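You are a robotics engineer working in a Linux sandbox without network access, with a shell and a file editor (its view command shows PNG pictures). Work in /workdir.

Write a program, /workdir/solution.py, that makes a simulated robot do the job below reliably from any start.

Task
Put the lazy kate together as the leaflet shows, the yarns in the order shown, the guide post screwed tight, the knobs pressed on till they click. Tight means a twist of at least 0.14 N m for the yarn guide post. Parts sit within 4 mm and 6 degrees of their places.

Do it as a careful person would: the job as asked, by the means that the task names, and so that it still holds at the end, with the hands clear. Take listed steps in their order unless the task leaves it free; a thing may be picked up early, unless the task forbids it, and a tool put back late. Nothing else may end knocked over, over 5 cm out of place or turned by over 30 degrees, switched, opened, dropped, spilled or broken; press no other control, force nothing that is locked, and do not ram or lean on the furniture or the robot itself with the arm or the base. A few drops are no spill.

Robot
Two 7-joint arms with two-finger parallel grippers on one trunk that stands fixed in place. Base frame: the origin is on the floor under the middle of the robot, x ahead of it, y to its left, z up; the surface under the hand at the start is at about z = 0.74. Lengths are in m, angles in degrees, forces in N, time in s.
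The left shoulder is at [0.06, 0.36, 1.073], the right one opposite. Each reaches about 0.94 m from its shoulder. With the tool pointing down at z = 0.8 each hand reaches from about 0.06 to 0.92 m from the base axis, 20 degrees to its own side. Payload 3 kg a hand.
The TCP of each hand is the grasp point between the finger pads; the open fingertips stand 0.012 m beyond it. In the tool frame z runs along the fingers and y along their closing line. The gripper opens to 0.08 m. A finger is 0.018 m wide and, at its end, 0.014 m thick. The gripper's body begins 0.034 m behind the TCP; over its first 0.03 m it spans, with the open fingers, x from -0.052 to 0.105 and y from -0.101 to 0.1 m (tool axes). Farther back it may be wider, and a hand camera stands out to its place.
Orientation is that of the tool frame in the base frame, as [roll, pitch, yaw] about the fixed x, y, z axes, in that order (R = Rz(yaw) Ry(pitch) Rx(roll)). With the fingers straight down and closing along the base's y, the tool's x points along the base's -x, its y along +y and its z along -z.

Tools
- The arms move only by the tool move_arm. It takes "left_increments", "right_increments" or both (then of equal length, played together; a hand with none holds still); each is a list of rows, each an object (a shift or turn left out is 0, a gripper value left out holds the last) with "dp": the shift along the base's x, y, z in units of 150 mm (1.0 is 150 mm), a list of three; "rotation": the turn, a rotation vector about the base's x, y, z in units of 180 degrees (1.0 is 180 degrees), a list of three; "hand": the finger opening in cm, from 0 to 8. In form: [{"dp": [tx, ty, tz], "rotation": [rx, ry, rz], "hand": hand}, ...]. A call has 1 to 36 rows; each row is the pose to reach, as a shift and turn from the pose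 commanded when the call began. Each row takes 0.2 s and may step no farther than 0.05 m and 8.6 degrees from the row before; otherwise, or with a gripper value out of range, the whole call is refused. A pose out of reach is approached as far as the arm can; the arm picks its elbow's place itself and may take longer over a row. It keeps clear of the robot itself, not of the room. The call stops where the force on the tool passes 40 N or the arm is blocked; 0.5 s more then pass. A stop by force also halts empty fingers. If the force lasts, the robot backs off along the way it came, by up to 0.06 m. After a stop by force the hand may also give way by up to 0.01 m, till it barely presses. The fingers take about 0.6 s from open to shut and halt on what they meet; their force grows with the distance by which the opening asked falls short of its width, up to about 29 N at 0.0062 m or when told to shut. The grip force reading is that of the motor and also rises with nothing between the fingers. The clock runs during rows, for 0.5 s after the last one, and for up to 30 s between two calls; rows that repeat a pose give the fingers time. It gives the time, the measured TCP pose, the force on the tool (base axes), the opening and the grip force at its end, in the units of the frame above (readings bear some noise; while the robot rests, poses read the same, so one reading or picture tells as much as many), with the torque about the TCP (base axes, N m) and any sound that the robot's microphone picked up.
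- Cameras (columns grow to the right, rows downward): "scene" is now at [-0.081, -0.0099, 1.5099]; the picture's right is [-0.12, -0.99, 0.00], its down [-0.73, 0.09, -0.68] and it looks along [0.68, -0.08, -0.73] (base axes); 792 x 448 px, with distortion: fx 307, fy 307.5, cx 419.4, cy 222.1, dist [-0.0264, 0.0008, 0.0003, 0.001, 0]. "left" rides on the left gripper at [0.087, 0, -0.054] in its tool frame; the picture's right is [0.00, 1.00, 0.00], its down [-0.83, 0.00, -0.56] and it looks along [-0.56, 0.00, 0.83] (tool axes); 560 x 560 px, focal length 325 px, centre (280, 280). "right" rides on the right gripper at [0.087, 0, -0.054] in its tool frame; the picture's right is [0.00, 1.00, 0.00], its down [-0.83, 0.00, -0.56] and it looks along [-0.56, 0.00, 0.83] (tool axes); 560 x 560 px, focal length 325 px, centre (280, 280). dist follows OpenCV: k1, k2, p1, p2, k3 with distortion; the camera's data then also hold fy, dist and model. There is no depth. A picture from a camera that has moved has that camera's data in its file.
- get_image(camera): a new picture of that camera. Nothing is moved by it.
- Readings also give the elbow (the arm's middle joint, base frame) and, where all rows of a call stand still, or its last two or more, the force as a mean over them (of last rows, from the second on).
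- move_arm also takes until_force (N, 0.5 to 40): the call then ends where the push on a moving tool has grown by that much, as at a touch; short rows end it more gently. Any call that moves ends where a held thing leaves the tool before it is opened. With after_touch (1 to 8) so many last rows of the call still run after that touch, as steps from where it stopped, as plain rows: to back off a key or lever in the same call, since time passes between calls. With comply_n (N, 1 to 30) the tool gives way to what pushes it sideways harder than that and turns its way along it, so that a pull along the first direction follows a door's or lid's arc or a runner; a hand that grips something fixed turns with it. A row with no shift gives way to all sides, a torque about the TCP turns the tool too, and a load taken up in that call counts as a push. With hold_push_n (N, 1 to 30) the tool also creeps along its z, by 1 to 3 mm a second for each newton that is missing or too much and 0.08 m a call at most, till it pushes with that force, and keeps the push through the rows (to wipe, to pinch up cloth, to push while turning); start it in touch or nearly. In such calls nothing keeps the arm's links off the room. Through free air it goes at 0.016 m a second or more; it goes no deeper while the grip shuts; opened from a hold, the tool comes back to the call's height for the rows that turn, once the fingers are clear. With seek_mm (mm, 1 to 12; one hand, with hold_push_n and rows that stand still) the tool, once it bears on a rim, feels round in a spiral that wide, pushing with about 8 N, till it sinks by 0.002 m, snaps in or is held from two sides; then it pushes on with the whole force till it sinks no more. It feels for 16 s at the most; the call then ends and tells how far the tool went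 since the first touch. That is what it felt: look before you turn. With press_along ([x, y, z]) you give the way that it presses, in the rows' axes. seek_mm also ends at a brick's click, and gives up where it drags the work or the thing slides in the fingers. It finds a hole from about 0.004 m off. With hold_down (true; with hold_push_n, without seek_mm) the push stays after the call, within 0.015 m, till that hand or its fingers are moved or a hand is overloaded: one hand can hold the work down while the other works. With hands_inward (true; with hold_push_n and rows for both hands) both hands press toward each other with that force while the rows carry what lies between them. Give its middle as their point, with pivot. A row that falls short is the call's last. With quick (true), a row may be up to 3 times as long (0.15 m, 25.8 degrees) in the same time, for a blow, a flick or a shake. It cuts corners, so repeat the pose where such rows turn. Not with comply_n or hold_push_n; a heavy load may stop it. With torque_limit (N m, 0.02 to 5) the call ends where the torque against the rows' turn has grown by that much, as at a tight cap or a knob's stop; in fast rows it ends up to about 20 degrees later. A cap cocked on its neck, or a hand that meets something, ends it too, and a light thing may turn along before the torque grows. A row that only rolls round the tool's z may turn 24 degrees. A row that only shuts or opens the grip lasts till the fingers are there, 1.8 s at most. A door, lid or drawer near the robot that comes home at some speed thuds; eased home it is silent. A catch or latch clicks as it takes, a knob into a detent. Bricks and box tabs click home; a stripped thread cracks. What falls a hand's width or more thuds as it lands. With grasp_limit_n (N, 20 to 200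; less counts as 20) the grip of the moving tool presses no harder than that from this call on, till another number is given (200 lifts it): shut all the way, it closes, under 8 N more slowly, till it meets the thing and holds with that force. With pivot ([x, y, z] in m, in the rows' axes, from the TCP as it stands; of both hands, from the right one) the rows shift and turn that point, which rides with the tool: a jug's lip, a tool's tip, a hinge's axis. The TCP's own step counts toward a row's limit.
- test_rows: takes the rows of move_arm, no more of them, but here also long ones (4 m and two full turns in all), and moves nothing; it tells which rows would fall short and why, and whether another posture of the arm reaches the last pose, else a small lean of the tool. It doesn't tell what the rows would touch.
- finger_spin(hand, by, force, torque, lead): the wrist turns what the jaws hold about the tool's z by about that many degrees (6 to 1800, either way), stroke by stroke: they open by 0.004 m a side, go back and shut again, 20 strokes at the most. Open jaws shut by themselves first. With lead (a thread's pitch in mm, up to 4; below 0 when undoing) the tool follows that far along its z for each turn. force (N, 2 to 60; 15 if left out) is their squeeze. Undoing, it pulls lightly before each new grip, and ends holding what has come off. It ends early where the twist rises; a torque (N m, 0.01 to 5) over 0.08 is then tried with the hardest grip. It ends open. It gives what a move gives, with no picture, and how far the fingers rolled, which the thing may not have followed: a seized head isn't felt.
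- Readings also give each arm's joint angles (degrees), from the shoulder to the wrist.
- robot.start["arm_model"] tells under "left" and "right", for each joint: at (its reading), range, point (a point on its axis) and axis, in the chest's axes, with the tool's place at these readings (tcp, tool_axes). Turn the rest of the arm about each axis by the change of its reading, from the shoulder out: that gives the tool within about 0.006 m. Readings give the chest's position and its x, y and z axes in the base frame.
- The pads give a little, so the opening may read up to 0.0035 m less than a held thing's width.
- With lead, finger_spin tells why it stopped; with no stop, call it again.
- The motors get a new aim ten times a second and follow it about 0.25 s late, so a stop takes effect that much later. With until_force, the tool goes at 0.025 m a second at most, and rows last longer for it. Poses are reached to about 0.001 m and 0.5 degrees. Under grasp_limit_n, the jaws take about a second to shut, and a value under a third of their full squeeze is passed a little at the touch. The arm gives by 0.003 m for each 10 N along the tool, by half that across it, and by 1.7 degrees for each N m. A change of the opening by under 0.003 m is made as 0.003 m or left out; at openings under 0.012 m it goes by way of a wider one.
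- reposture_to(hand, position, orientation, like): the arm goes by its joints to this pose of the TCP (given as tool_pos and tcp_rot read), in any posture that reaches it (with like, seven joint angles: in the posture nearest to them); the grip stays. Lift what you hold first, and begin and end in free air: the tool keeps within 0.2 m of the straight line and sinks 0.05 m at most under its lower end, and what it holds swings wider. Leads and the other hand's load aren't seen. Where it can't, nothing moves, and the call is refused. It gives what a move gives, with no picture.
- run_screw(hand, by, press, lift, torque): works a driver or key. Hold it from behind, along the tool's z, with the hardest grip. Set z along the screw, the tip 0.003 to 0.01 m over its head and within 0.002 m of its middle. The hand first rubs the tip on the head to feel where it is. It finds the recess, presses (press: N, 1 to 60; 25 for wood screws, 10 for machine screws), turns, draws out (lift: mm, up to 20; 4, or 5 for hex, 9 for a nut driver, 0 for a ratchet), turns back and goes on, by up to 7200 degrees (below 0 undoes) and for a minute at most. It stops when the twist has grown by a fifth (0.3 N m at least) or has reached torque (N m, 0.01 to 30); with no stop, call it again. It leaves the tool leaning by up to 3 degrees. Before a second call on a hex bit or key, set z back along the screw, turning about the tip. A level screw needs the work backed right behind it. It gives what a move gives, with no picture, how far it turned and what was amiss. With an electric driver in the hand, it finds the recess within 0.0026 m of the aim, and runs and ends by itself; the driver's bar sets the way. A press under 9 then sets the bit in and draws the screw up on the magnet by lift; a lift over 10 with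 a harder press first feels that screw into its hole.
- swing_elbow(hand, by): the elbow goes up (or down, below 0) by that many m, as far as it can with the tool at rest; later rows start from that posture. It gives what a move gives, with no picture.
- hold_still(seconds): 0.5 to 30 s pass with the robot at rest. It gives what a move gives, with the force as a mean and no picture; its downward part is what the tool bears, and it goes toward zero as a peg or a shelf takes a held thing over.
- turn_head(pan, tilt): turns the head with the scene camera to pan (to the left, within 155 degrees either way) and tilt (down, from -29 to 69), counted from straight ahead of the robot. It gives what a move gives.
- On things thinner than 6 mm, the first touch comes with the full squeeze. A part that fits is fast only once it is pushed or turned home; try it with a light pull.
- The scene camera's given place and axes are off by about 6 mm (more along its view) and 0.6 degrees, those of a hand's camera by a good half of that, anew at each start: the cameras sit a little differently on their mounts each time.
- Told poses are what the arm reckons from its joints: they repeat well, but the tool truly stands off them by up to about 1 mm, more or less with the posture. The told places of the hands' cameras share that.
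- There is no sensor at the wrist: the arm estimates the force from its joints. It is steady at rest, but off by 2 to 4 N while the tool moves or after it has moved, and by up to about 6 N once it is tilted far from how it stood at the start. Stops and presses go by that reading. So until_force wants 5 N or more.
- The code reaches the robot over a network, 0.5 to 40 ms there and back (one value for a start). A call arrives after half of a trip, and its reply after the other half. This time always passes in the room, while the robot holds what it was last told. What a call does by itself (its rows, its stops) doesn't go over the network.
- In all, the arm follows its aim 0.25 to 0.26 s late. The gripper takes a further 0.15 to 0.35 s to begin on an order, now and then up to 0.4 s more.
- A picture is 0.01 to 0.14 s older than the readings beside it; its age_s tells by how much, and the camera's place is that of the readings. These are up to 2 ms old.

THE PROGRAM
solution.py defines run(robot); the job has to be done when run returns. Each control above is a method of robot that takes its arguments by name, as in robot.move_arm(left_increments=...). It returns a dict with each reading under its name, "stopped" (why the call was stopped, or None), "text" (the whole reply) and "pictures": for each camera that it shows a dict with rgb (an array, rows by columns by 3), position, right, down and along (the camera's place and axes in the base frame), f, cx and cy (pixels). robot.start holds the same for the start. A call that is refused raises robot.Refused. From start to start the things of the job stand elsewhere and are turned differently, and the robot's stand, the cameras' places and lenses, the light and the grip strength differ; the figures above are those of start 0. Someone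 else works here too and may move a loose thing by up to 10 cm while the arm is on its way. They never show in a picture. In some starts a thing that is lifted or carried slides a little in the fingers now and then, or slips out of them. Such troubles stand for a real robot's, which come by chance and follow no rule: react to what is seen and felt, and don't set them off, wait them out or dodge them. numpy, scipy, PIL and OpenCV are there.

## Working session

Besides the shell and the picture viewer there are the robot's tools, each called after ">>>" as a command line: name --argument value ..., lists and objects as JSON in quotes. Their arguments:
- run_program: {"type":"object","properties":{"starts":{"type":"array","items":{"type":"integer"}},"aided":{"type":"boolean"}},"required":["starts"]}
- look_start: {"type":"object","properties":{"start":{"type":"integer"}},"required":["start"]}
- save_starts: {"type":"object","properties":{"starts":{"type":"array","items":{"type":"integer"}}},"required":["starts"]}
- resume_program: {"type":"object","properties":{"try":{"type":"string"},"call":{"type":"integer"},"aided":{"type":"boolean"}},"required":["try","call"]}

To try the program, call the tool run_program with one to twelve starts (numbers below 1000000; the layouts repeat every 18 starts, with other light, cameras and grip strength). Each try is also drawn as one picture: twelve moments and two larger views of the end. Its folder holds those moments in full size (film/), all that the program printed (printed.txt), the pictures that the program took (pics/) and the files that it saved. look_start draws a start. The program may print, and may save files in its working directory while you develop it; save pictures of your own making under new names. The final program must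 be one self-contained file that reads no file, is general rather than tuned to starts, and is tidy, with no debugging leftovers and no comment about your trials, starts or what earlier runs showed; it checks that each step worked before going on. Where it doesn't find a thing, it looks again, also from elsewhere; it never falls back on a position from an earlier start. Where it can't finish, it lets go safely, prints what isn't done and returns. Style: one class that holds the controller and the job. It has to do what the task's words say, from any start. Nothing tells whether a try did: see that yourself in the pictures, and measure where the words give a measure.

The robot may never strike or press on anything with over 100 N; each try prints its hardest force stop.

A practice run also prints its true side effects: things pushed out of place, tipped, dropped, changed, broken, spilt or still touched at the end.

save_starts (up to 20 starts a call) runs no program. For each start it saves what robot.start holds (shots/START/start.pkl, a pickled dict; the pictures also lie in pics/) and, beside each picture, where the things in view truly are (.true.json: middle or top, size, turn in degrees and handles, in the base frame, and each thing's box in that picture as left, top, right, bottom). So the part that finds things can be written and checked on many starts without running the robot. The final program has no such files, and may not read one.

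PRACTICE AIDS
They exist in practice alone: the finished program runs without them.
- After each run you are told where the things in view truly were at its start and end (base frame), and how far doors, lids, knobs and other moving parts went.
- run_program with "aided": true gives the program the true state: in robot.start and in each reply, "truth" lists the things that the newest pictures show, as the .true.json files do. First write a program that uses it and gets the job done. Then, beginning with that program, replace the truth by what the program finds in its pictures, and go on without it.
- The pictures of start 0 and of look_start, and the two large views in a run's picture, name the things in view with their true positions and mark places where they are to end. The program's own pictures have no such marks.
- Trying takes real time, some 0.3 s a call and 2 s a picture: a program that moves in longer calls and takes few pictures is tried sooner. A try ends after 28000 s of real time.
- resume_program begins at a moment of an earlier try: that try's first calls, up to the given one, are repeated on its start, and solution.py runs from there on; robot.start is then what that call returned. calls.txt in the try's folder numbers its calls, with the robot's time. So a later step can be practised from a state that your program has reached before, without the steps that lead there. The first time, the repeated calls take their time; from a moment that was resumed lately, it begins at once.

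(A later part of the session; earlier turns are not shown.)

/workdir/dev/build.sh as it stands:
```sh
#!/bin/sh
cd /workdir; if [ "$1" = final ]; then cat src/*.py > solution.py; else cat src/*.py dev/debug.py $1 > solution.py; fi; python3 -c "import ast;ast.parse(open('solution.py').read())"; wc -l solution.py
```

```bash
cd /workdir && dev/build.sh final && wc -l solution.py && awk 'length>100' solution.py | head && python3 -m pyflakes solution.py 2>/dev/null | head; diff <(cat dev/final_b.py) solution.py | head -400
```

```text
2171 solution.py
2171 solution.py
67a68
> PROPPED = leaning(25, 30) + leaning(45, 20) + leaning(66, 15)   # with one end up on an edge
84,85c85,86
<                [(5.5, 0), (28, 0), (28, 7.3), (23.9, 7.3), (23.9, 70.4), (28, 70.4), (28, 77.7),
<                 (5.5, 77.7)],
---
>                [(5.5, 0), (26.7, 0), (28, 1.3), (28, 8.6), (20.8, 8.6), (23.8, 13.5), (23.8, 66.5),
>                 (20.8, 71.4), (28, 71.4), (28, 78.7), (26.7, 80), (5.5, 80)],
88c89
<                skin=[(17, -0.5), (28.5, 3.6), (28.5, 74), (17, 78.2)])
---
>                skin=[(17, -0.5), (28.5, 4.7), (28.5, 75.3), (17, 80.5)])
586c587
<     rings = [(24.4, h) for h in range(14, 66, 6)]
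---
>     rings = [(24.3, h) for h in range(16, 66, 6)]
598c599
< def scan(view, scene, shape, middle, half, most):
---
> def scan(view, scene, shape, middle, half, most, propped=False):
599a601
>     rests = shape.rests + (PROPPED if propped and shape.radius > KNOB.radius else [])
604,605c606,607
<     scores = np.zeros((len(shape.rests),) + grid.shape[:2])
<     for tile, (axis, score) in product(tiles, zip(shape.rests, scores)):
---
>     scores = np.zeros((len(rests),) + grid.shape[:2])
>     for tile, (axis, score) in product(tiles, zip(rests, scores)):
622c624
<     axes = [shape.rests[scores[:, i, j].argmax()] for i, j in spots]
---
>     axes = [rests[scores[:, i, j].argmax()] for i, j in spots]
673c675
< def spot_parts(view, scene, shape, middle, half, allowance):
---
> def spot_parts(view, scene, shape, middle, half, allowance, propped):
677c679
<     for guess in scan(view, scene, shape, middle, half, 8):
---
>     for guess in scan(view, scene, shape, middle, half, 8, propped):
942a945
> WRIST_RADIUS = 60 * MM
1098a1102,1110
> def wrist_is_clear(scene, hand, tool):
>     """Whether the forearm's end, which stands off from the tool's axis, keeps clear of things."""
>     line = to_wrist(hand, tool)
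>     hinge = unit(np.cross(line, tool.R[:, 2]))
>     middles = hand.shoulder + line + 70 * MM * np.array([0 * hinge, hinge, -hinge, -unit(line)])
>     high = scene.points[scene.points[:, 2] > middles[:, 2].min() - WRIST_RADIUS]
>     return bool((np.linalg.norm(high[:, None] - middles, axis=2) > WRIST_RADIUS).all())
> 
> 
1235a1248,1249
>         if space <= 0 or not wrist_is_clear(scene, hand, home):
>             return np.inf
1237c1251
<         for rise in np.arange(20 * MM, 0.14 if space > 0 else 0.0, 15 * MM):
---
>         for rise in np.arange(20 * MM, 0.14, 15 * MM):
1281c1295,1297
<         return cost + crowding(room(scene, tool, opening_for(shape))) if cost < np.inf else cost
---
>         if cost == np.inf or not wrist_is_clear(scene, hand, tool):
>             return np.inf
>         return cost + crowding(room(scene, tool, opening_for(shape)))
1316a1333,1334
>         if not wrist_is_clear(scene, hand, plan.tool):
>             return np.inf
1323c1341
<     for end, slant, spin in product(ends, slants, range(0, 360, 15)):
---
>     for end, slant, spin in product(ends, slants, np.arange(0, 360, 7.5 if lying else 15)):
1327c1345
<         tilt = angle_between(axes[:, 2], -UP)
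---
>         tilt, roll = angle_between(axes[:, 2], -UP), abs(axes[2, 1])
1329c1347
<         for down in lower if tilt < 50 and abs(axes[2, 1]) < 0.3 else ():
---
>         for down in lower if tilt < 50 and roll < (0.52 if lying else 0.3) else ():
1332c1350
<                     + 4.0 * abs(axes[2, 1]) + 30.0 * abs(down))
---
>                     + 4.0 * roll + 10.0 * max(roll - 0.3, 0.0) + 30.0 * abs(down))
1411c1429
<         for shift in np.outer(np.arange(10, 220, 10) * MM, direction):
---
>         for shift in np.outer(np.arange(10, 320, 10) * MM, direction):
1427c1445
<         tool = shifted(plan.tool, (floor + 3 * MM - underside(plan.tool, 0.0)) * UP)
---
>         tool = shifted(plan.tool, (floor + plan.rise - underside(plan.tool, 0.0)) * UP)
1435c1453,1455
<                 return cost if all(room(others, p, 0.0) > 0.5 * MM for p in stroke) else np.inf
---
>                 clear = all(wrist_is_clear(others, hand, p) and room(others, p, 0.0) > 0.5 * MM
>                             for p in stroke)
>                 return cost if clear else np.inf
1440,1447c1460,1470
<     for way, aside, yaw, tilt, roll in product(ways, (0, 4, -4, 8, -8, 12, -12),
<                                                range(0, 360, 180 if thick else 90),
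<                                                (0, 10, -10, 25, -25), (0, 15, -15)):
<         tool = pose(part.p + aside * MM * unit(np.cross(UP, way)),
<                     attitude(heading(way) + yaw, tilt, roll))
<         if tool.R[:, 2] @ unit(way) > (0.1 if thick else -0.01):
<             cost = abs(aside) / 3 + abs(tilt) / 20 + abs(roll) / 10
<             plans.append(Record(cost=cost + np.linalg.norm(way) / (30 * MM), way=way, tool=tool))
---
>     rises = np.array([3, 11, 19, 26]) * MM
>     for way, yaw, tilt, roll in product(ways, range(0, 360, 90), (0, 10, -10, 25, -25, 40, -40),
>                                         (0, 15, -15, 22, -22)):
>         axes = attitude(heading(way) + yaw, tilt, roll)
>         if axes[:, 2] @ unit(way) > (-0.01 if not thick else 0.33 if yaw % 180 else 0.1):
>             for aside, rise in product((0, 4, -4, 8, -8, 12, -12), rises):
>                 cost = abs(aside) / 3 + abs(tilt) / 20 + abs(roll) / 10 + rise / (8 * MM)
>                 if rise == rises[0] or floor + rise < part.p[2]:
>                     tool = pose(part.p + aside * MM * unit(np.cross(UP, way)), axes)
>                     plans.append(Record(cost=cost + np.linalg.norm(way) / (30 * MM), way=way,
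>                                         rise=rise, tool=tool))
1725c1748
<     def add_parts(self, hand, target, yaw, tilt, distance=0.40):
---
>     def add_parts(self, hand, target, yaw, tilt, closely=False):
1726a1750
>         distance = 0.32 if closely else 0.40
1736c1760
<                                    self.allowance):
---
>                                    self.allowance, propped=closely or self.allowance > 0):
1754c1778,1779
<                     self.add_parts(hand, target, heading(target - hand.shoulder) + yaw, 18, 0.32)
---
>                     self.add_parts(hand, target, heading(target - hand.shoulder) + yaw, 18,
>                                    closely=True)
1872c1897
<         _, start, end = self.set_out(hand, push_plans(self.scene(), hand, part, ways), 0.0).poses
---
>         over, start, end = self.set_out(hand, push_plans(self.scene(), hand, part, ways), 0.0).poses
1874c1899,1901
<         if hand.tool.p[2] < start.p[2] + 3 * MM:
---
>         if hand.tool.p[2] > start.p[2] + 3 * MM:
>             self.dead_ends.append(over)
>         else:
```

```bash
cd /workdir && cp solution.py dev/final_c.py && rm -rf dev/src_042 && cp -r src dev/src_042 && python3 -c "import ast;ast.parse(open('solution.py').read())" && echo ok
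```

```text
ok
```

>>> run_program --starts '[1024,1025,1026,1027,1028,1029,1030,1031,1032,1033,1034,1035]'

```text
start 1024: the program ran to its end; ended at 1108 s after 651 calls; force stops 0; side effects: none; picture: runs/042_start1024/film.png
truly, at the start (base frame, m): steel spindle middle [0.685, 0.195, 0.814], turned -90.0 degrees; cork brake pad middle [0.527, 0.302, 0.752], turned -100.0 degrees; red yarn bobbin middle [0.763, -0.322, 0.786], turned 104.0 degrees; steel spindle middle [0.685, 0.25, 0.814], turned -90.0 degrees; cork brake pad middle [0.433, 0.183, 0.75], turned -126.0 degrees; white yarn bobbin middle [0.668, -0.419, 0.788], turned 163.0 degrees; steel spindle middle [0.685, 0.305, 0.814], turned -90.0 degrees; cork brake pad middle [0.745, 0.37, 0.752], turned -163.0 degrees; blue yarn bobbin middle [0.482, -0.252, 0.788], turned -75.0 degrees; end knob middle [0.603, 0.246, 0.759], turned -174.0 degrees; end knob middle [0.442, -0.005, 0.759], turned -42.0 degrees; end knob middle [0.495, 0.369, 0.759], turned -20.0 degrees; yarn guide post middle [0.49, -0.351, 0.761], turned -105.0 degrees; kate base middle [0.575, -0.02, 0.77], turned -90.0 degrees; grey work board middle [0.595, -0.02, 0.757], turned -90.0 degrees; lazy kate leaflet middle [0.889, 0.033, 0.873], turned -89.0 degrees
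truly, at the end (base frame, m): red yarn bobbin middle [0.596, 0.074, 0.827], turned 152.0 degrees; cork brake pad middle [0.597, -0.115, 0.782], turned -99.0 degrees; white yarn bobbin middle [0.596, -0.021, 0.827], turned -138.0 degrees; blue yarn bobbin middle [0.596, -0.116, 0.827], turned -121.0 degrees; end knob middle [0.596, 0.074, 0.883], turned -172.0 degrees; end knob middle [0.596, -0.115, 0.883], turned -42.0 degrees; end knob middle [0.596, -0.02, 0.883], turned -21.0 degrees; yarn guide post middle [0.526, -0.021, 0.816], turned 87.0 degrees
Setback: the bobbin isn't where it was seen
Setback: the fingers didn't get round the guide post
The guide post is in its place.
The right spindle is in its place.
The middle spindle is in its place.
The left spindle is in its place.
The right cork pad is in its place.
The middle cork pad is in its place.
The left cork pad is in its place.
The right bobbin is in its place.
The middle bobbin is in its place.
The left bobbin is in its place.
The right knob is in its place.
The middle knob is in its place.
The left knob is in its place.
The lazy kate is assembled.

start 1025: the program ran to its end; ended at 926 s after 559 calls; force stops 0; side effects: none; picture: runs/042_start1025/film.png
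truly, at the start (base frame, m): steel spindle middle [0.685, 0.095, 0.814], turned -90.0 degrees; cork brake pad middle [0.458, -0.131, 0.752], turned -74.0 degrees; red yarn bobbin middle [0.641, -0.463, 0.788], turned -141.0 degrees; steel spindle middle [0.685, 0.15, 0.814], turned -90.0 degrees; cork brake pad middle [0.729, 0.214, 0.752], turned 2.0 degrees; white yarn bobbin middle [0.559, -0.448, 0.788], turned 87.0 degrees; steel spindle middle [0.685, 0.205, 0.814], turned -90.0 degrees; cork brake pad middle [0.467, 0.076, 0.752], turned -109.0 degrees; blue yarn bobbin middle [0.568, -0.335, 0.788], turned 27.0 degrees; end knob middle [0.589, 0.094, 0.759], turned -2.0 degrees; end knob middle [0.734, 0.269, 0.759], turned -82.0 degrees; end knob middle [0.627, 0.266, 0.759], turned 112.0 degrees; yarn guide post middle [0.511, -0.517, 0.761], turned -20.0 degrees; kate base middle [0.575, -0.12, 0.77], turned -90.0 degrees; grey work board middle [0.595, -0.12, 0.757], turned -90.0 degrees; lazy kate leaflet middle [0.884, -0.155, 0.873], turned -91.0 degrees
truly, at the end (base frame, m): steel spindle middle [0.596, -0.216, 0.819], turned -90.0 degrees; cork brake pad middle [0.597, -0.215, 0.782], turned -44.0 degrees; red yarn bobbin middle [0.596, -0.026, 0.827], turned -142.0 degrees; white yarn bobbin middle [0.597, -0.121, 0.827], turned 85.0 degrees; cork brake pad middle [0.596, -0.12, 0.782], turned -116.0 degrees; blue yarn bobbin middle [0.596, -0.215, 0.827], turned 27.0 degrees; end knob middle [0.596, -0.216, 0.883], turned -18.0 degrees; end knob middle [0.596, -0.025, 0.883], turned -82.0 degrees; end knob middle [0.597, -0.121, 0.883], turned 112.0 degrees; yarn guide post middle [0.526, -0.12, 0.816], turned 97.0 degrees
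The guide post is in its place.
The right spindle is in its place.
The middle spindle is in its place.
The left spindle is in its place.
The right cork pad is in its place.
The middle cork pad is in its place.
The left cork pad is in its place.
The right bobbin is in its place.
The middle bobbin is in its place.
The left bobbin is in its place.
The right knob is in its place.
The middle knob is in its place.
The left knob is in its place.
The lazy kate is assembled.

start 1026: the program ran to its end; ended at 978 s after 587 calls; force stops 0; side effects: none; picture: runs/042_start1026/film.png
truly, at the start (base frame, m): steel spindle middle [0.785, 0.195, 0.814], turned -90.0 degrees; cork brake pad middle [0.547, 0.089, 0.752], turned -137.0 degrees; red yarn bobbin middle [0.571, -0.241, 0.788], turned 52.0 degrees; steel spindle middle [0.785, 0.25, 0.814], turned -90.0 degrees; cork brake pad middle [0.86, 0.357, 0.75], turned -106.0 degrees; white yarn bobbin middle [0.846, -0.372, 0.788], turned 47.0 degrees; steel spindle middle [0.785, 0.305, 0.814], turned -90.0 degrees; cork brake pad middle [0.853, 0.258, 0.752], turned 64.0 degrees; blue yarn bobbin middle [0.849, -0.28, 0.788], turned 111.0 degrees; end knob middle [0.685, 0.196, 0.759], turned 93.0 degrees; end knob middle [0.553, 0.147, 0.759], turned -41.0 degrees; end knob middle [0.753, 0.37, 0.759], turned -6.0 degrees; yarn guide post middle [0.641, -0.378, 0.761], turned 161.0 degrees; kate base middle [0.675, -0.02, 0.77], turned -90.0 degrees; grey work board middle [0.695, -0.02, 0.757], turned -90.0 degrees
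truly, at the end (base frame, m): steel spindle middle [0.697, -0.115, 0.819], turned -149.0 degrees; cork brake pad middle [0.697, -0.115, 0.782], turned -137.0 degrees; red yarn bobbin middle [0.697, 0.074, 0.827], turned 68.0 degrees; steel spindle middle [0.697, -0.021, 0.819], turned -164.0 degrees; white yarn bobbin middle [0.697, -0.02, 0.827], turned 63.0 degrees; blue yarn bobbin middle [0.697, -0.116, 0.827], turned 111.0 degrees; end knob middle [0.697, -0.115, 0.883], turned 168.0 degrees; end knob middle [0.697, 0.075, 0.883], turned -54.0 degrees; end knob middle [0.697, -0.02, 0.883], turned -7.0 degrees; yarn guide post middle [0.627, -0.021, 0.816], turned 59.0 degrees
The guide post is in its place.
The right spindle is in its place.
The middle spindle is in its place.
The left spindle is in its place.
The right cork pad is in its place.
The middle cork pad is in its place.
The left cork pad is in its place.
The right bobbin is in its place.
The middle bobbin is in its place.
The left bobbin is in its place.
Setback: the knob isn't where it was seen
The right knob is in its place.
The middle knob is in its place.
The left knob is in its place.
The lazy kate is assembled.

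start 1027: the program ran to its end; ended at 1005 s after 599 calls; force stops 0; side effects: none; picture: runs/042_start1027/film.png
truly, at the start (base frame, m): steel spindle middle [0.735, 0.195, 0.814], turned -90.0 degrees; cork brake pad middle [0.487, 0.149, 0.751], turned 168.0 degrees; red yarn bobbin middle [0.734, -0.26, 0.788], turned 135.0 degrees; steel spindle middle [0.735, 0.25, 0.814], turned -90.0 degrees; cork brake pad middle [0.795, 0.251, 0.752], turned 45.0 degrees; white yarn bobbin middle [0.753, -0.402, 0.788], turned -14.0 degrees; steel spindle middle [0.735, 0.305, 0.814], turned -90.0 degrees; cork brake pad middle [0.485, 0.227, 0.751], turned -137.0 degrees; blue yarn bobbin middle [0.5, -0.26, 0.788], turned -155.0 degrees; end knob middle [0.745, 0.345, 0.759], turned 60.0 degrees; end knob middle [0.519, 0.391, 0.755], turned 98.0 degrees; end knob middle [0.546, 0.186, 0.759], turned -160.0 degrees; yarn guide post middle [0.589, -0.403, 0.761], turned 120.0 degrees; kate base middle [0.625, -0.02, 0.77], turned -90.0 degrees; grey work board middle [0.645, -0.02, 0.757], turned -90.0 degrees; lazy kate leaflet middle [0.917, -0.022, 0.873], turned -89.0 degrees
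truly, at the end (base frame, m): cork brake pad middle [0.646, -0.115, 0.782], turned 136.0 degrees; red yarn bobbin middle [0.647, 0.074, 0.827], turned 150.0 degrees; white yarn bobbin middle [0.647, -0.021, 0.827], turned 31.0 degrees; blue yarn bobbin middle [0.647, -0.116, 0.827], turned -140.0 degrees; end knob middle [0.647, -0.116, 0.883], turned 62.0 degrees; end knob middle [0.647, -0.02, 0.883], turned 101.0 degrees; end knob middle [0.647, 0.075, 0.883], turned -162.0 degrees; yarn guide post middle [0.577, -0.02, 0.816], turned -90.0 degrees
The guide post is in its place.
The right spindle is in its place.
The middle spindle is in its place.
The left spindle is in its place.
The right cork pad is in its place.
The middle cork pad is in its place.
The left cork pad is in its place.
The right bobbin is in its place.
The middle bobbin is in its place.
The left bobbin is in its place.
The right knob is in its place.
The middle knob is in its place.
The left knob is in its place.
The lazy kate is assembled.

start 1028: the program ran to its end; ended at 939 s after 581 calls; force stops 0; side effects: none; picture: runs/042_start1028/film.png
truly, at the start (base frame, m): steel spindle middle [0.685, 0.245, 0.814], turned -90.0 degrees; cork brake pad middle [0.516, 0.44, 0.75], turned -21.0 degrees; red yarn bobbin middle [0.444, -0.077, 0.788], turned 69.0 degrees; steel spindle middle [0.685, 0.3, 0.814], turned -90.0 degrees; cork brake pad middle [0.74, 0.355, 0.752], turned -62.0 degrees; white yarn bobbin middle [0.449, -0.223, 0.788], turned 151.0 degrees; steel spindle middle [0.685, 0.355, 0.814], turned -90.0 degrees; cork brake pad middle [0.668, 0.409, 0.752], turned -76.0 degrees; blue yarn bobbin middle [0.669, -0.383, 0.786], turned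 0.0 degrees; end knob middle [0.474, 0.219, 0.759], turned -52.0 degrees; end knob middle [0.592, 0.295, 0.759], turned 102.0 degrees; end knob middle [0.445, 0.082, 0.759], turned 156.0 degrees; yarn guide post middle [0.485, -0.361, 0.761], turned -31.0 degrees; kate base middle [0.575, 0.03, 0.77], turned -90.0 degrees; grey work board middle [0.595, 0.03, 0.757], turned -90.0 degrees; lazy kate leaflet middle [0.883, 0.069, 0.873], turned -94.0 degrees
truly, at the end (base frame, m): red yarn bobbin middle [0.596, 0.125, 0.827], turned 69.0 degrees; white yarn bobbin middle [0.596, 0.029, 0.827], turned 151.0 degrees; blue yarn bobbin middle [0.597, -0.066, 0.827], turned 0.0 degrees; end knob middle [0.596, 0.03, 0.883], turned -52.0 degrees; end knob middle [0.596, 0.124, 0.883], turned 102.0 degrees; end knob middle [0.597, -0.066, 0.883], turned 153.0 degrees; yarn guide post middle [0.526, 0.029, 0.816], turned 89.0 degrees
The guide post is in its place.
The right spindle is in its place.
The middle spindle is in its place.
The left spindle is in its place.
The right cork pad is in its place.
The middle cork pad is in its place.
The left cork pad is in its place.
The right bobbin is in its place.
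The middle bobbin is in its place.
The left bobbin is in its place.
The right knob is in its place.
The middle knob is in its place.
The left knob is in its place.
The lazy kate is assembled.

start 1029: the program ran to its end; ended at 1344 s after 820 calls; force stops 0; side effects: none; picture: runs/042_start1029/film.png
truly, at the start (base frame, m): steel spindle middle [0.735, 0.045, 0.814], turned -90.0 degrees; cork brake pad middle [0.65, 0.035, 0.752], turned -90.0 degrees; red yarn bobbin middle [0.751, -0.436, 0.788], turned -16.0 degrees; steel spindle middle [0.735, 0.1, 0.814], turned -90.0 degrees; cork brake pad middle [0.502, -0.02, 0.752], turned 106.0 degrees; white yarn bobbin middle [0.627, -0.478, 0.788], turned 75.0 degrees; steel spindle middle [0.735, 0.155, 0.814], turned -90.0 degrees; cork brake pad middle [0.807, 0.166, 0.751], turned -3.0 degrees; blue yarn bobbin middle [0.504, -0.364, 0.788], turned -154.0 degrees; end knob middle [0.554, 0.014, 0.759], turned 91.0 degrees; end knob middle [0.677, 0.214, 0.759], turned -7.0 degrees; end knob middle [0.63, 0.228, 0.759], turned 23.0 degrees; yarn guide post middle [0.6, -0.556, 0.761], turned 36.0 degrees; kate base middle [0.625, -0.17, 0.77], turned -90.0 degrees; grey work board middle [0.645, -0.17, 0.757], turned -90.0 degrees
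truly, at the end (base frame, m): cork brake pad middle [0.646, -0.17, 0.782], turned -90.0 degrees; red yarn bobbin middle [0.645, -0.076, 0.827], turned 14.0 degrees; steel spindle middle [0.646, -0.17, 0.819], turned -91.0 degrees; cork brake pad middle [0.646, -0.265, 0.782], turned 34.0 degrees; white yarn bobbin middle [0.646, -0.17, 0.827], turned 119.0 degrees; cork brake pad middle [0.646, -0.076, 0.782], turned -19.0 degrees; blue yarn bobbin middle [0.646, -0.266, 0.827], turned -153.0 degrees; end knob middle [0.646, -0.076, 0.883], turned 135.0 degrees; end knob middle [0.647, -0.266, 0.883], turned -8.0 degrees; end knob middle [0.646, -0.17, 0.883], turned 52.0 degrees; yarn guide post middle [0.576, -0.171, 0.816], turned 85.0 degrees
The guide post is in its place.
Setback: the spindle isn't where it was
Setback: something is in the right hand's way
Setback: something is in the right hand's way
Setback: the spindle has slipped out of the fingers
Setback: the base wasn't where it had been
Setback: the base wasn't where it had been
Setback: the base wasn't where it had been
Setback: the base wasn't where it had been
Setback: the right spindle isn't in its place
Setback: the spindle has slipped out of the fingers
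The right spindle is in its place.
The middle spindle is in its place.
The left spindle is in its place.
Setback: the cork pad isn't where it was
The right cork pad is in its place.
The middle cork pad is in its place.
The left cork pad is in its place.
The right bobbin is in its place.
The middle bobbin is in its place.
The left bobbin is in its place.
Setback: the knob isn't where it was
The right knob is in its place.
The middle knob is in its place.
The left knob is in its place.
The lazy kate is assembled.

start 1030: the program ran to its end; ended at 1015 s after 636 calls; force stops 0; side effects: none; picture: runs/042_start1030/film.png
truly, at the start (base frame, m): steel spindle middle [0.685, 0.245, 0.814], turned -90.0 degrees; cork brake pad middle [0.512, 0.429, 0.752], turned 132.0 degrees; red yarn bobbin middle [0.586, -0.22, 0.788], turned -97.0 degrees; steel spindle middle [0.685, 0.3, 0.814], turned -90.0 degrees; cork brake pad middle [0.586, 0.376, 0.752], turned -85.0 degrees; white yarn bobbin middle [0.502, -0.177, 0.788], turned 28.0 degrees; steel spindle middle [0.685, 0.355, 0.814], turned -90.0 degrees; cork brake pad middle [0.504, 0.243, 0.752], turned -43.0 degrees; blue yarn bobbin middle [0.602, -0.298, 0.788], turned 1.0 degrees; end knob middle [0.725, 0.309, 0.759], turned -111.0 degrees; end knob middle [0.738, 0.4, 0.759], turned 48.0 degrees; end knob middle [0.583, 0.232, 0.759], turned 137.0 degrees; yarn guide post middle [0.472, -0.282, 0.761], turned 121.0 degrees; kate base middle [0.575, 0.03, 0.77], turned -90.0 degrees; grey work board middle [0.595, 0.03, 0.757], turned -90.0 degrees; lazy kate leaflet middle [0.892, 0.043, 0.873], turned -86.0 degrees
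truly, at the end (base frame, m): red yarn bobbin middle [0.598, 0.124, 0.827], turned -96.0 degrees; steel spindle middle [0.597, 0.029, 0.819], turned -91.0 degrees; white yarn bobbin middle [0.597, 0.029, 0.827], turned 13.0 degrees; blue yarn bobbin middle [0.598, -0.065, 0.827], turned -4.0 degrees; end knob middle [0.597, 0.029, 0.883], turned -135.0 degrees; end knob middle [0.598, 0.123, 0.883], turned 49.0 degrees; end knob middle [0.597, -0.065, 0.883], turned 130.0 degrees; yarn guide post middle [0.527, 0.03, 0.816], turned 92.0 degrees
The guide post is in its place.
Setback: the spindle has slipped out of the fingers
The right spindle is in its place.
The middle spindle is in its place.
The left spindle is in its place.
The right cork pad is in its place.
Setback: the cork pad has slipped out of the fingers
The middle cork pad is in its place.
The left cork pad is in its place.
Setback: the bobbin has slipped out of the fingers
The right bobbin is in its place.
The middle bobbin is in its place.
The left bobbin is in its place.
The right knob is in its place.
The middle knob is in its place.
The left knob is in its place.
The lazy kate is assembled.

start 1031: the program ran to its end; ended at 981 s after 580 calls; force stops 0; side effects: none; picture: runs/042_start1031/film.png
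truly, at the start (base frame, m): steel spindle middle [0.735, 0.095, 0.814], turned -90.0 degrees; cork brake pad middle [0.776, 0.263, 0.752], turned 144.0 degrees; red yarn bobbin middle [0.603, -0.332, 0.788], turned -64.0 degrees; steel spindle middle [0.735, 0.15, 0.814], turned -90.0 degrees; cork brake pad middle [0.485, -0.065, 0.751], turned 14.0 degrees; white yarn bobbin middle [0.814, -0.492, 0.786], turned -59.0 degrees; steel spindle middle [0.735, 0.205, 0.814], turned -90.0 degrees; cork brake pad middle [0.793, 0.123, 0.752], turned 114.0 degrees; blue yarn bobbin middle [0.634, -0.535, 0.785], turned 54.0 degrees; end knob middle [0.492, -0.178, 0.759], turned -169.0 degrees; end knob middle [0.656, 0.247, 0.759], turned 13.0 degrees; end knob middle [0.581, 0.173, 0.759], turned -61.0 degrees; yarn guide post middle [0.502, -0.432, 0.761], turned -128.0 degrees; kate base middle [0.625, -0.12, 0.77], turned -90.0 degrees; grey work board middle [0.645, -0.12, 0.757], turned -90.0 degrees
truly, at the end (base frame, m): red yarn bobbin middle [0.647, -0.025, 0.827], turned -50.0 degrees; cork brake pad middle [0.646, -0.215, 0.782], turned 15.0 degrees; white yarn bobbin middle [0.646, -0.12, 0.827], turned -14.0 degrees; cork brake pad middle [0.647, -0.12, 0.782], turned 128.0 degrees; blue yarn bobbin middle [0.647, -0.215, 0.827], turned 54.0 degrees; end knob middle [0.646, -0.215, 0.883], turned -177.0 degrees; end knob middle [0.647, -0.025, 0.883], turned 16.0 degrees; end knob middle [0.646, -0.12, 0.883], turned -62.0 degrees; yarn guide post middle [0.576, -0.12, 0.816], turned 92.0 degrees
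The guide post is in its place.
The right spindle is in its place.
The middle spindle is in its place.
The left spindle is in its place.
The right cork pad is in its place.
The middle cork pad is in its place.
The left cork pad is in its place.
The right bobbin is in its place.
The middle bobbin is in its place.
The left bobbin is in its place.
The right knob is in its place.
The middle knob is in its place.
The left knob is in its place.
The lazy kate is assembled.

start 1032: the program ran to its end; ended at 1036 s after 603 calls; force stops 0; side effects: none; picture: runs/042_start1032/film.png
truly, at the start (base frame, m): steel spindle middle [0.685, 0.195, 0.814], turned -90.0 degrees; cork brake pad middle [0.621, 0.391, 0.75], turned 78.0 degrees; red yarn bobbin middle [0.653, -0.418, 0.788], turned 2.0 degrees; steel spindle middle [0.685, 0.25, 0.814], turned -90.0 degrees; cork brake pad middle [0.443, 0.026, 0.752], turned 84.0 degrees; white yarn bobbin middle [0.575, -0.31, 0.788], turned 63.0 degrees; steel spindle middle [0.685, 0.305, 0.814], turned -90.0 degrees; cork brake pad middle [0.576, 0.181, 0.752], turned -93.0 degrees; blue yarn bobbin middle [0.747, -0.292, 0.788], turned -31.0 degrees; end knob middle [0.398, 0.135, 0.751], turned 60.0 degrees; end knob middle [0.564, 0.364, 0.759], turned -38.0 degrees; end knob middle [0.723, 0.339, 0.759], turned 168.0 degrees; yarn guide post middle [0.45, -0.309, 0.761], turned -27.0 degrees; kate base middle [0.575, -0.02, 0.77], turned -90.0 degrees; grey work board middle [0.595, -0.02, 0.757], turned -90.0 degrees; lazy kate leaflet middle [0.884, -0.02, 0.873], turned -90.0 degrees
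truly, at the end (base frame, m): steel spindle middle [0.596, -0.115, 0.819], turned -90.0 degrees; red yarn bobbin middle [0.596, 0.074, 0.827], turned 18.0 degrees; steel spindle middle [0.596, -0.02, 0.819], turned -92.0 degrees; cork brake pad middle [0.596, -0.116, 0.782], turned 118.0 degrees; white yarn bobbin middle [0.596, -0.021, 0.827], turned 93.0 degrees; blue yarn bobbin middle [0.595, -0.115, 0.827], turned -16.0 degrees; end knob middle [0.596, -0.02, 0.883], turned 27.0 degrees; end knob middle [0.596, -0.115, 0.883], turned -37.0 degrees; end knob middle [0.596, 0.075, 0.883], turned 138.0 degrees; yarn guide post middle [0.526, -0.02, 0.816], turned 88.0 degrees
The guide post is in its place.
The right spindle is in its place.
The middle spindle is in its place.
The left spindle is in its place.
The right cork pad is in its place.
The middle cork pad is in its place.
The left cork pad is in its place.
The right bobbin is in its place.
The middle bobbin is in its place.
The left bobbin is in its place.
Setback: the knob isn't where it was seen
The right knob is in its place.
The middle knob is in its place.
The left knob is in its place.
The lazy kate is assembled.

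start 1033: the program ran to its end; ended at 951 s after 580 calls; force stops 0; side effects: none; picture: runs/042_start1033/film.png
truly, at the start (base frame, m): steel spindle middle [0.785, 0.145, 0.814], turned -90.0 degrees; cork brake pad middle [0.846, 0.283, 0.752], turned -99.0 degrees; red yarn bobbin middle [0.783, -0.332, 0.788], turned 7.0 degrees; steel spindle middle [0.785, 0.2, 0.814], turned -90.0 degrees; cork brake pad middle [0.545, 0.042, 0.752], turned 165.0 degrees; white yarn bobbin middle [0.678, -0.422, 0.788], turned 80.0 degrees; steel spindle middle [0.785, 0.255, 0.814], turned -90.0 degrees; cork brake pad middle [0.585, 0.128, 0.752], turned 19.0 degrees; blue yarn bobbin middle [0.847, -0.414, 0.788], turned -139.0 degrees; end knob middle [0.561, -0.084, 0.759], turned -69.0 degrees; end knob middle [0.662, 0.16, 0.759], turned -90.0 degrees; end knob middle [0.641, 0.107, 0.759], turned -80.0 degrees; yarn guide post middle [0.564, -0.424, 0.761], turned -28.0 degrees; kate base middle [0.675, -0.07, 0.77], turned -90.0 degrees; grey work board middle [0.695, -0.07, 0.757], turned -90.0 degrees
truly, at the end (base frame, m): red yarn bobbin middle [0.696, 0.025, 0.827], turned 22.0 degrees; cork brake pad middle [0.696, -0.165, 0.782], turned 165.0 degrees; white yarn bobbin middle [0.696, -0.07, 0.827], turned 95.0 degrees; cork brake pad middle [0.696, -0.069, 0.782], turned 33.0 degrees; blue yarn bobbin middle [0.696, -0.165, 0.827], turned -124.0 degrees; end knob middle [0.696, 0.025, 0.883], turned -45.0 degrees; end knob middle [0.696, -0.07, 0.883], turned -90.0 degrees; end knob middle [0.696, -0.165, 0.883], turned -84.0 degrees; yarn guide post middle [0.626, -0.07, 0.816], turned 92.0 degrees
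The guide post is in its place.
The right spindle is in its place.
The middle spindle is in its place.
The left spindle is in its place.
The right cork pad is in its place.
The middle cork pad is in its place.
The left cork pad is in its place.
The right bobbin is in its place.
The middle bobbin is in its place.
The left bobbin is in its place.
The right knob is in its place.
The middle knob is in its place.
The left knob is in its place.
The lazy kate is assembled.

start 1034: the program ran to its end; ended at 1213 s after 712 calls; force stops 0; side effects: none; picture: runs/042_start1034/film.png
truly, at the start (base frame, m): steel spindle middle [0.685, 0.195, 0.814], turned -90.0 degrees; cork brake pad middle [0.461, 0.017, 0.752], turned 0.0 degrees; red yarn bobbin middle [0.664, -0.25, 0.788], turned 121.0 degrees; steel spindle middle [0.685, 0.25, 0.814], turned -90.0 degrees; cork brake pad middle [0.511, 0.244, 0.752], turned -100.0 degrees; white yarn bobbin middle [0.479, -0.26, 0.788], turned 132.0 degrees; steel spindle middle [0.685, 0.305, 0.814], turned -90.0 degrees; cork brake pad middle [0.594, 0.37, 0.752], turned -133.0 degrees; blue yarn bobbin middle [0.698, -0.437, 0.785], turned 40.0 degrees; end knob middle [0.728, 0.223, 0.759], turned 66.0 degrees; end knob middle [0.508, 0.182, 0.759], turned 119.0 degrees; end knob middle [0.513, 0.371, 0.759], turned 149.0 degrees; yarn guide post middle [0.539, -0.35, 0.761], turned 161.0 degrees; kate base middle [0.575, -0.02, 0.77], turned -90.0 degrees; lazy kate leaflet middle [0.884, -0.001, 0.873], turned -89.0 degrees; grey work board middle [0.595, -0.02, 0.757], turned -90.0 degrees
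truly, at the end (base frame, m): cork brake pad middle [0.599, -0.116, 0.782], turned 17.0 degrees; red yarn bobbin middle [0.598, 0.074, 0.827], turned 120.0 degrees; white yarn bobbin middle [0.598, -0.021, 0.827], turned 132.0 degrees; blue yarn bobbin middle [0.599, -0.115, 0.827], turned 41.0 degrees; end knob middle [0.598, 0.073, 0.883], turned 111.0 degrees; end knob middle [0.599, -0.115, 0.883], turned 77.0 degrees; end knob middle [0.598, -0.02, 0.883], turned 150.0 degrees; yarn guide post middle [0.528, -0.021, 0.816], turned 79.0 degrees
Setback: the guide post has slipped out of the fingers
The guide post is in its place.
Setback: the spindle has slipped out of the fingers
Setback: the right spindle can't be got at
The right spindle is in its place.
The middle spindle is in its place.
Setback: the spindle had to be pushed clear
The left spindle is in its place.
The right cork pad is in its place.
The middle cork pad is in its place.
The left cork pad is in its place.
The right bobbin is in its place.
The middle bobbin is in its place.
The left bobbin is in its place.
The right knob is in its place.
The middle knob is in its place.
The left knob is in its place.
The lazy kate is assembled.

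start 1035: the program ran to its end; ended at 913 s after 564 calls; force stops 0; side effects: none; picture: runs/042_start1035/film.png
truly, at the start (base frame, m): steel spindle middle [0.685, 0.195, 0.814], turned -90.0 degrees; cork brake pad middle [0.503, 0.244, 0.752], turned -47.0 degrees; red yarn bobbin middle [0.459, -0.112, 0.788], turned 176.0 degrees; steel spindle middle [0.685, 0.25, 0.814], turned -90.0 degrees; cork brake pad middle [0.748, 0.209, 0.752], turned -166.0 degrees; white yarn bobbin middle [0.451, -0.216, 0.788], turned 72.0 degrees; steel spindle middle [0.685, 0.305, 0.814], turned -90.0 degrees; cork brake pad middle [0.641, 0.345, 0.752], turned -113.0 degrees; blue yarn bobbin middle [0.722, -0.258, 0.788], turned 32.0 degrees; end knob middle [0.453, 0.402, 0.752], turned 1.0 degrees; end knob middle [0.419, 0.021, 0.752], turned -92.0 degrees; end knob middle [0.454, 0.155, 0.759], turned 123.0 degrees; yarn guide post middle [0.516, -0.323, 0.761], turned -51.0 degrees; kate base middle [0.575, -0.02, 0.77], turned -90.0 degrees; grey work board middle [0.595, -0.02, 0.757], turned -90.0 degrees; lazy kate leaflet middle [0.879, -0.042, 0.873], turned -90.0 degrees
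truly, at the end (base frame, m): red yarn bobbin middle [0.596, 0.075, 0.827], turned 176.0 degrees; steel spindle middle [0.597, -0.02, 0.819], turned -89.0 degrees; cork brake pad middle [0.596, -0.116, 0.782], turned -166.0 degrees; white yarn bobbin middle [0.596, -0.02, 0.827], turned 57.0 degrees; blue yarn bobbin middle [0.596, -0.115, 0.827], turned 33.0 degrees; end knob middle [0.596, 0.075, 0.883], turned -42.0 degrees; end knob middle [0.597, -0.02, 0.883], turned -92.0 degrees; end knob middle [0.597, -0.116, 0.883], turned 124.0 degrees; yarn guide post middle [0.527, -0.021, 0.816], turned 89.0 degrees
The guide post is in its place.
The right spindle is in its place.
The middle spindle is in its place.
The left spindle is in its place.
The right cork pad is in its place.
The middle cork pad is in its place.
The left cork pad is in its place.
The right bobbin is in its place.
The middle bobbin is in its place.
The left bobbin is in its place.
The right knob is in its place.
The middle knob is in its place.
The left knob is in its place.
The lazy kate is assembled.
```

```bash
cd /workdir && cmp solution.py dev/final_c.py && echo same && ls runs | grep 042 && ls runs/042_start1026
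```

```text
same
042_start1024
042_start1025
042_start1026
042_start1027
042_start1028
042_start1029
042_start1030
042_start1031
042_start1032
042_start1033
042_start1034
042_start1035
calls.txt
film
film.png
pics
printed.txt
solution.py
```

View /workdir/runs/042_start1026/film.png

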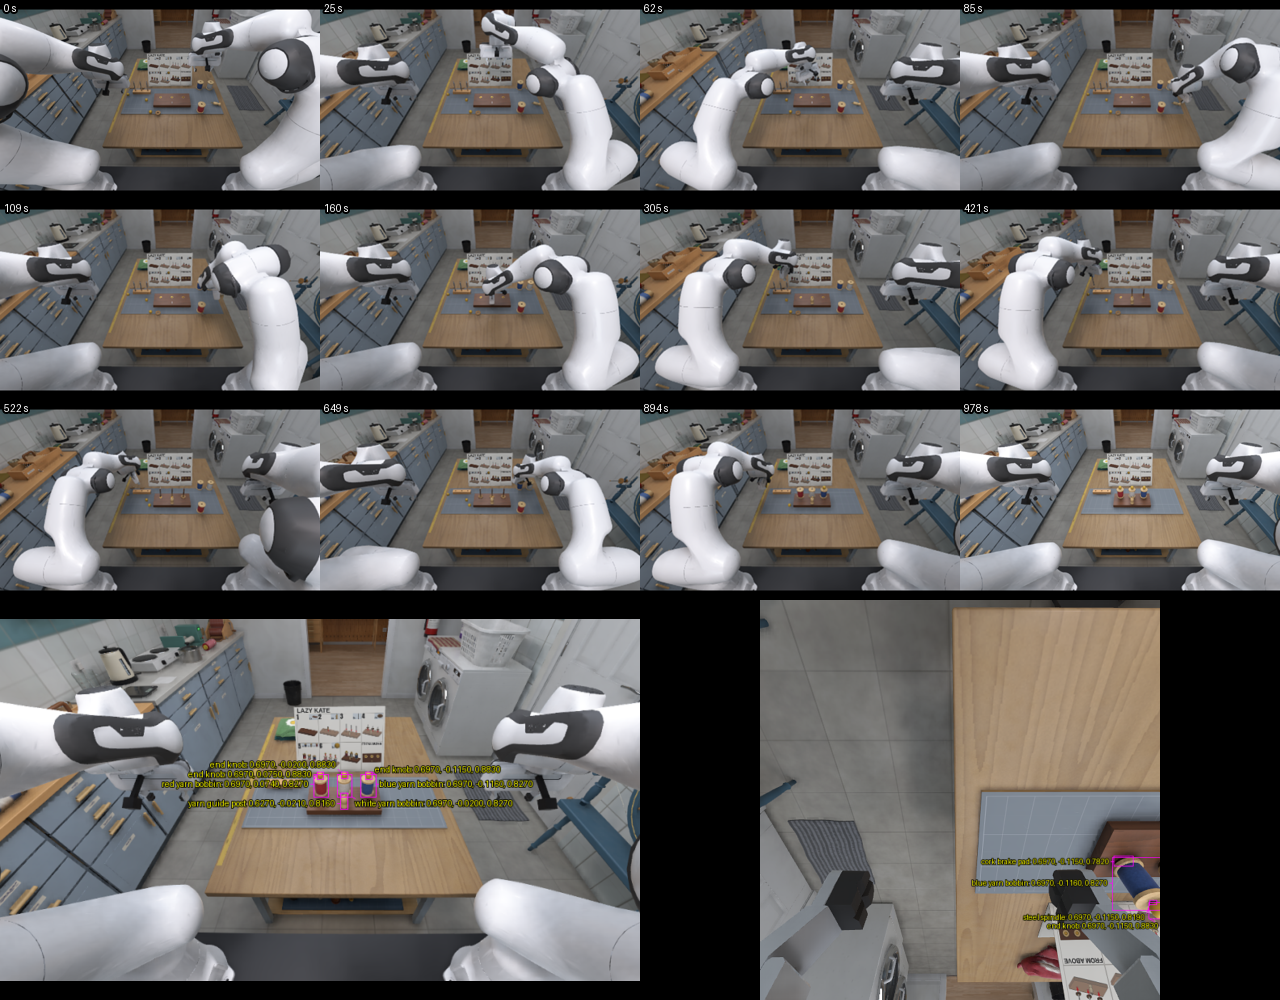

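```bash
cd /workdir; grep -n "THREAD_OVERRUN" solution.py; grep -n "def screw" -A75 solution.py | head -150
```

```text
37:THREAD_OVERRUN = 14.0       # how far past whole turns the post goes, from its first thread to tight
1261:    in_line += THREAD_OVERRUN if shape is POST else 0.0
```

```bash
cd /workdir && head -c 1500 runs/042_start1026/calls.txt; echo; for s in 1024 1025 1026 1027 1034; do echo == $s; grep -n "finger_spin\|torque_limit" runs/042_start$s/calls.txt | cut -c1-260; done
```

```text
1 0.0 s test_rows
2 1.8 s move_arm
3 1.8 s test_rows
4 3.6 s move_arm
5 3.7 s get_image
6 6.5 s test_rows
7 8.4 s move_arm
8 8.4 s get_image
9 8.6 s test_rows
10 11.7 s move_arm
11 11.7 s get_image
12 11.9 s test_rows
13 13.4 s move_arm
14 13.4 s get_image
15 13.7 s test_rows
16 16.4 s move_arm
17 16.4 s get_image
18 16.7 s test_rows
19 19.4 s move_arm
20 19.4 s get_image
21 19.7 s test_rows
22 21.2 s move_arm
23 21.2 s get_image
24 21.5 s test_rows
25 25.4 s move_arm
26 25.4 s get_image
27 27.0 s test_rows
28 28.9 s move_arm
29 28.9 s get_image
30 30.4 s test_rows
31 32.3 s move_arm
32 32.3 s get_image
33 37.5 s test_rows
34 39.4 s move_arm
35 39.4 s get_image
36 44.6 s test_rows
37 47.9 s move_arm
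38 47.9 s test_rows
39 51.2 s move_arm
40 51.2 s get_image
41 51.5 s test_rows
42 54.6 s move_arm
43 54.6 s get_image
44 54.9 s test_rows
45 56.4 s move_arm
46 56.5 s get_image
47 56.7 s test_rows
48 59.4 s move_arm
49 59.4 s get_image
50 59.7 s test_rows
51 62.4 s move_arm
52 62.5 s get_image
53 62.7 s test_rows
54 64.2 s move_arm
55 64.2 s get_image
56 64.5 s test_rows
57 66.7 s move_arm
58 66.7 s get_image
59 67.6 s test_rows
60 69.7 s move_arm
61 69.7 s get_image
62 70.8 s test_rows
63 73.5 s move_arm
64 73.6 s test_rows
65 76.8 s move_arm
66 78.2 s move_arm
67 78.2 s get_image
68 79.2 s move_arm
69 79.3 s test_rows
70 83.2 s move_arm
71 84.5 s move_arm
72 84.6 s get_image
73 88.2 s move_arm
74 90.0 s test_rows
75 94.6 s move_arm
76 97.7 s move_arm
77 100.4 s move_arm
78 100.4
== 1024
201:201 396.2 s finger_spin
202:202 441.5 s finger_spin
== 1025
131:131 240.9 s finger_spin
132:132 287.4 s finger_spin
== 1026
128:128 242.2 s finger_spin
129:129 289.7 s finger_spin
== 1027
149:149 265.4 s finger_spin
150:150 310.2 s finger_spin
== 1034
169:169 300.6 s finger_spin
170:170 346.9 s finger_spin
```

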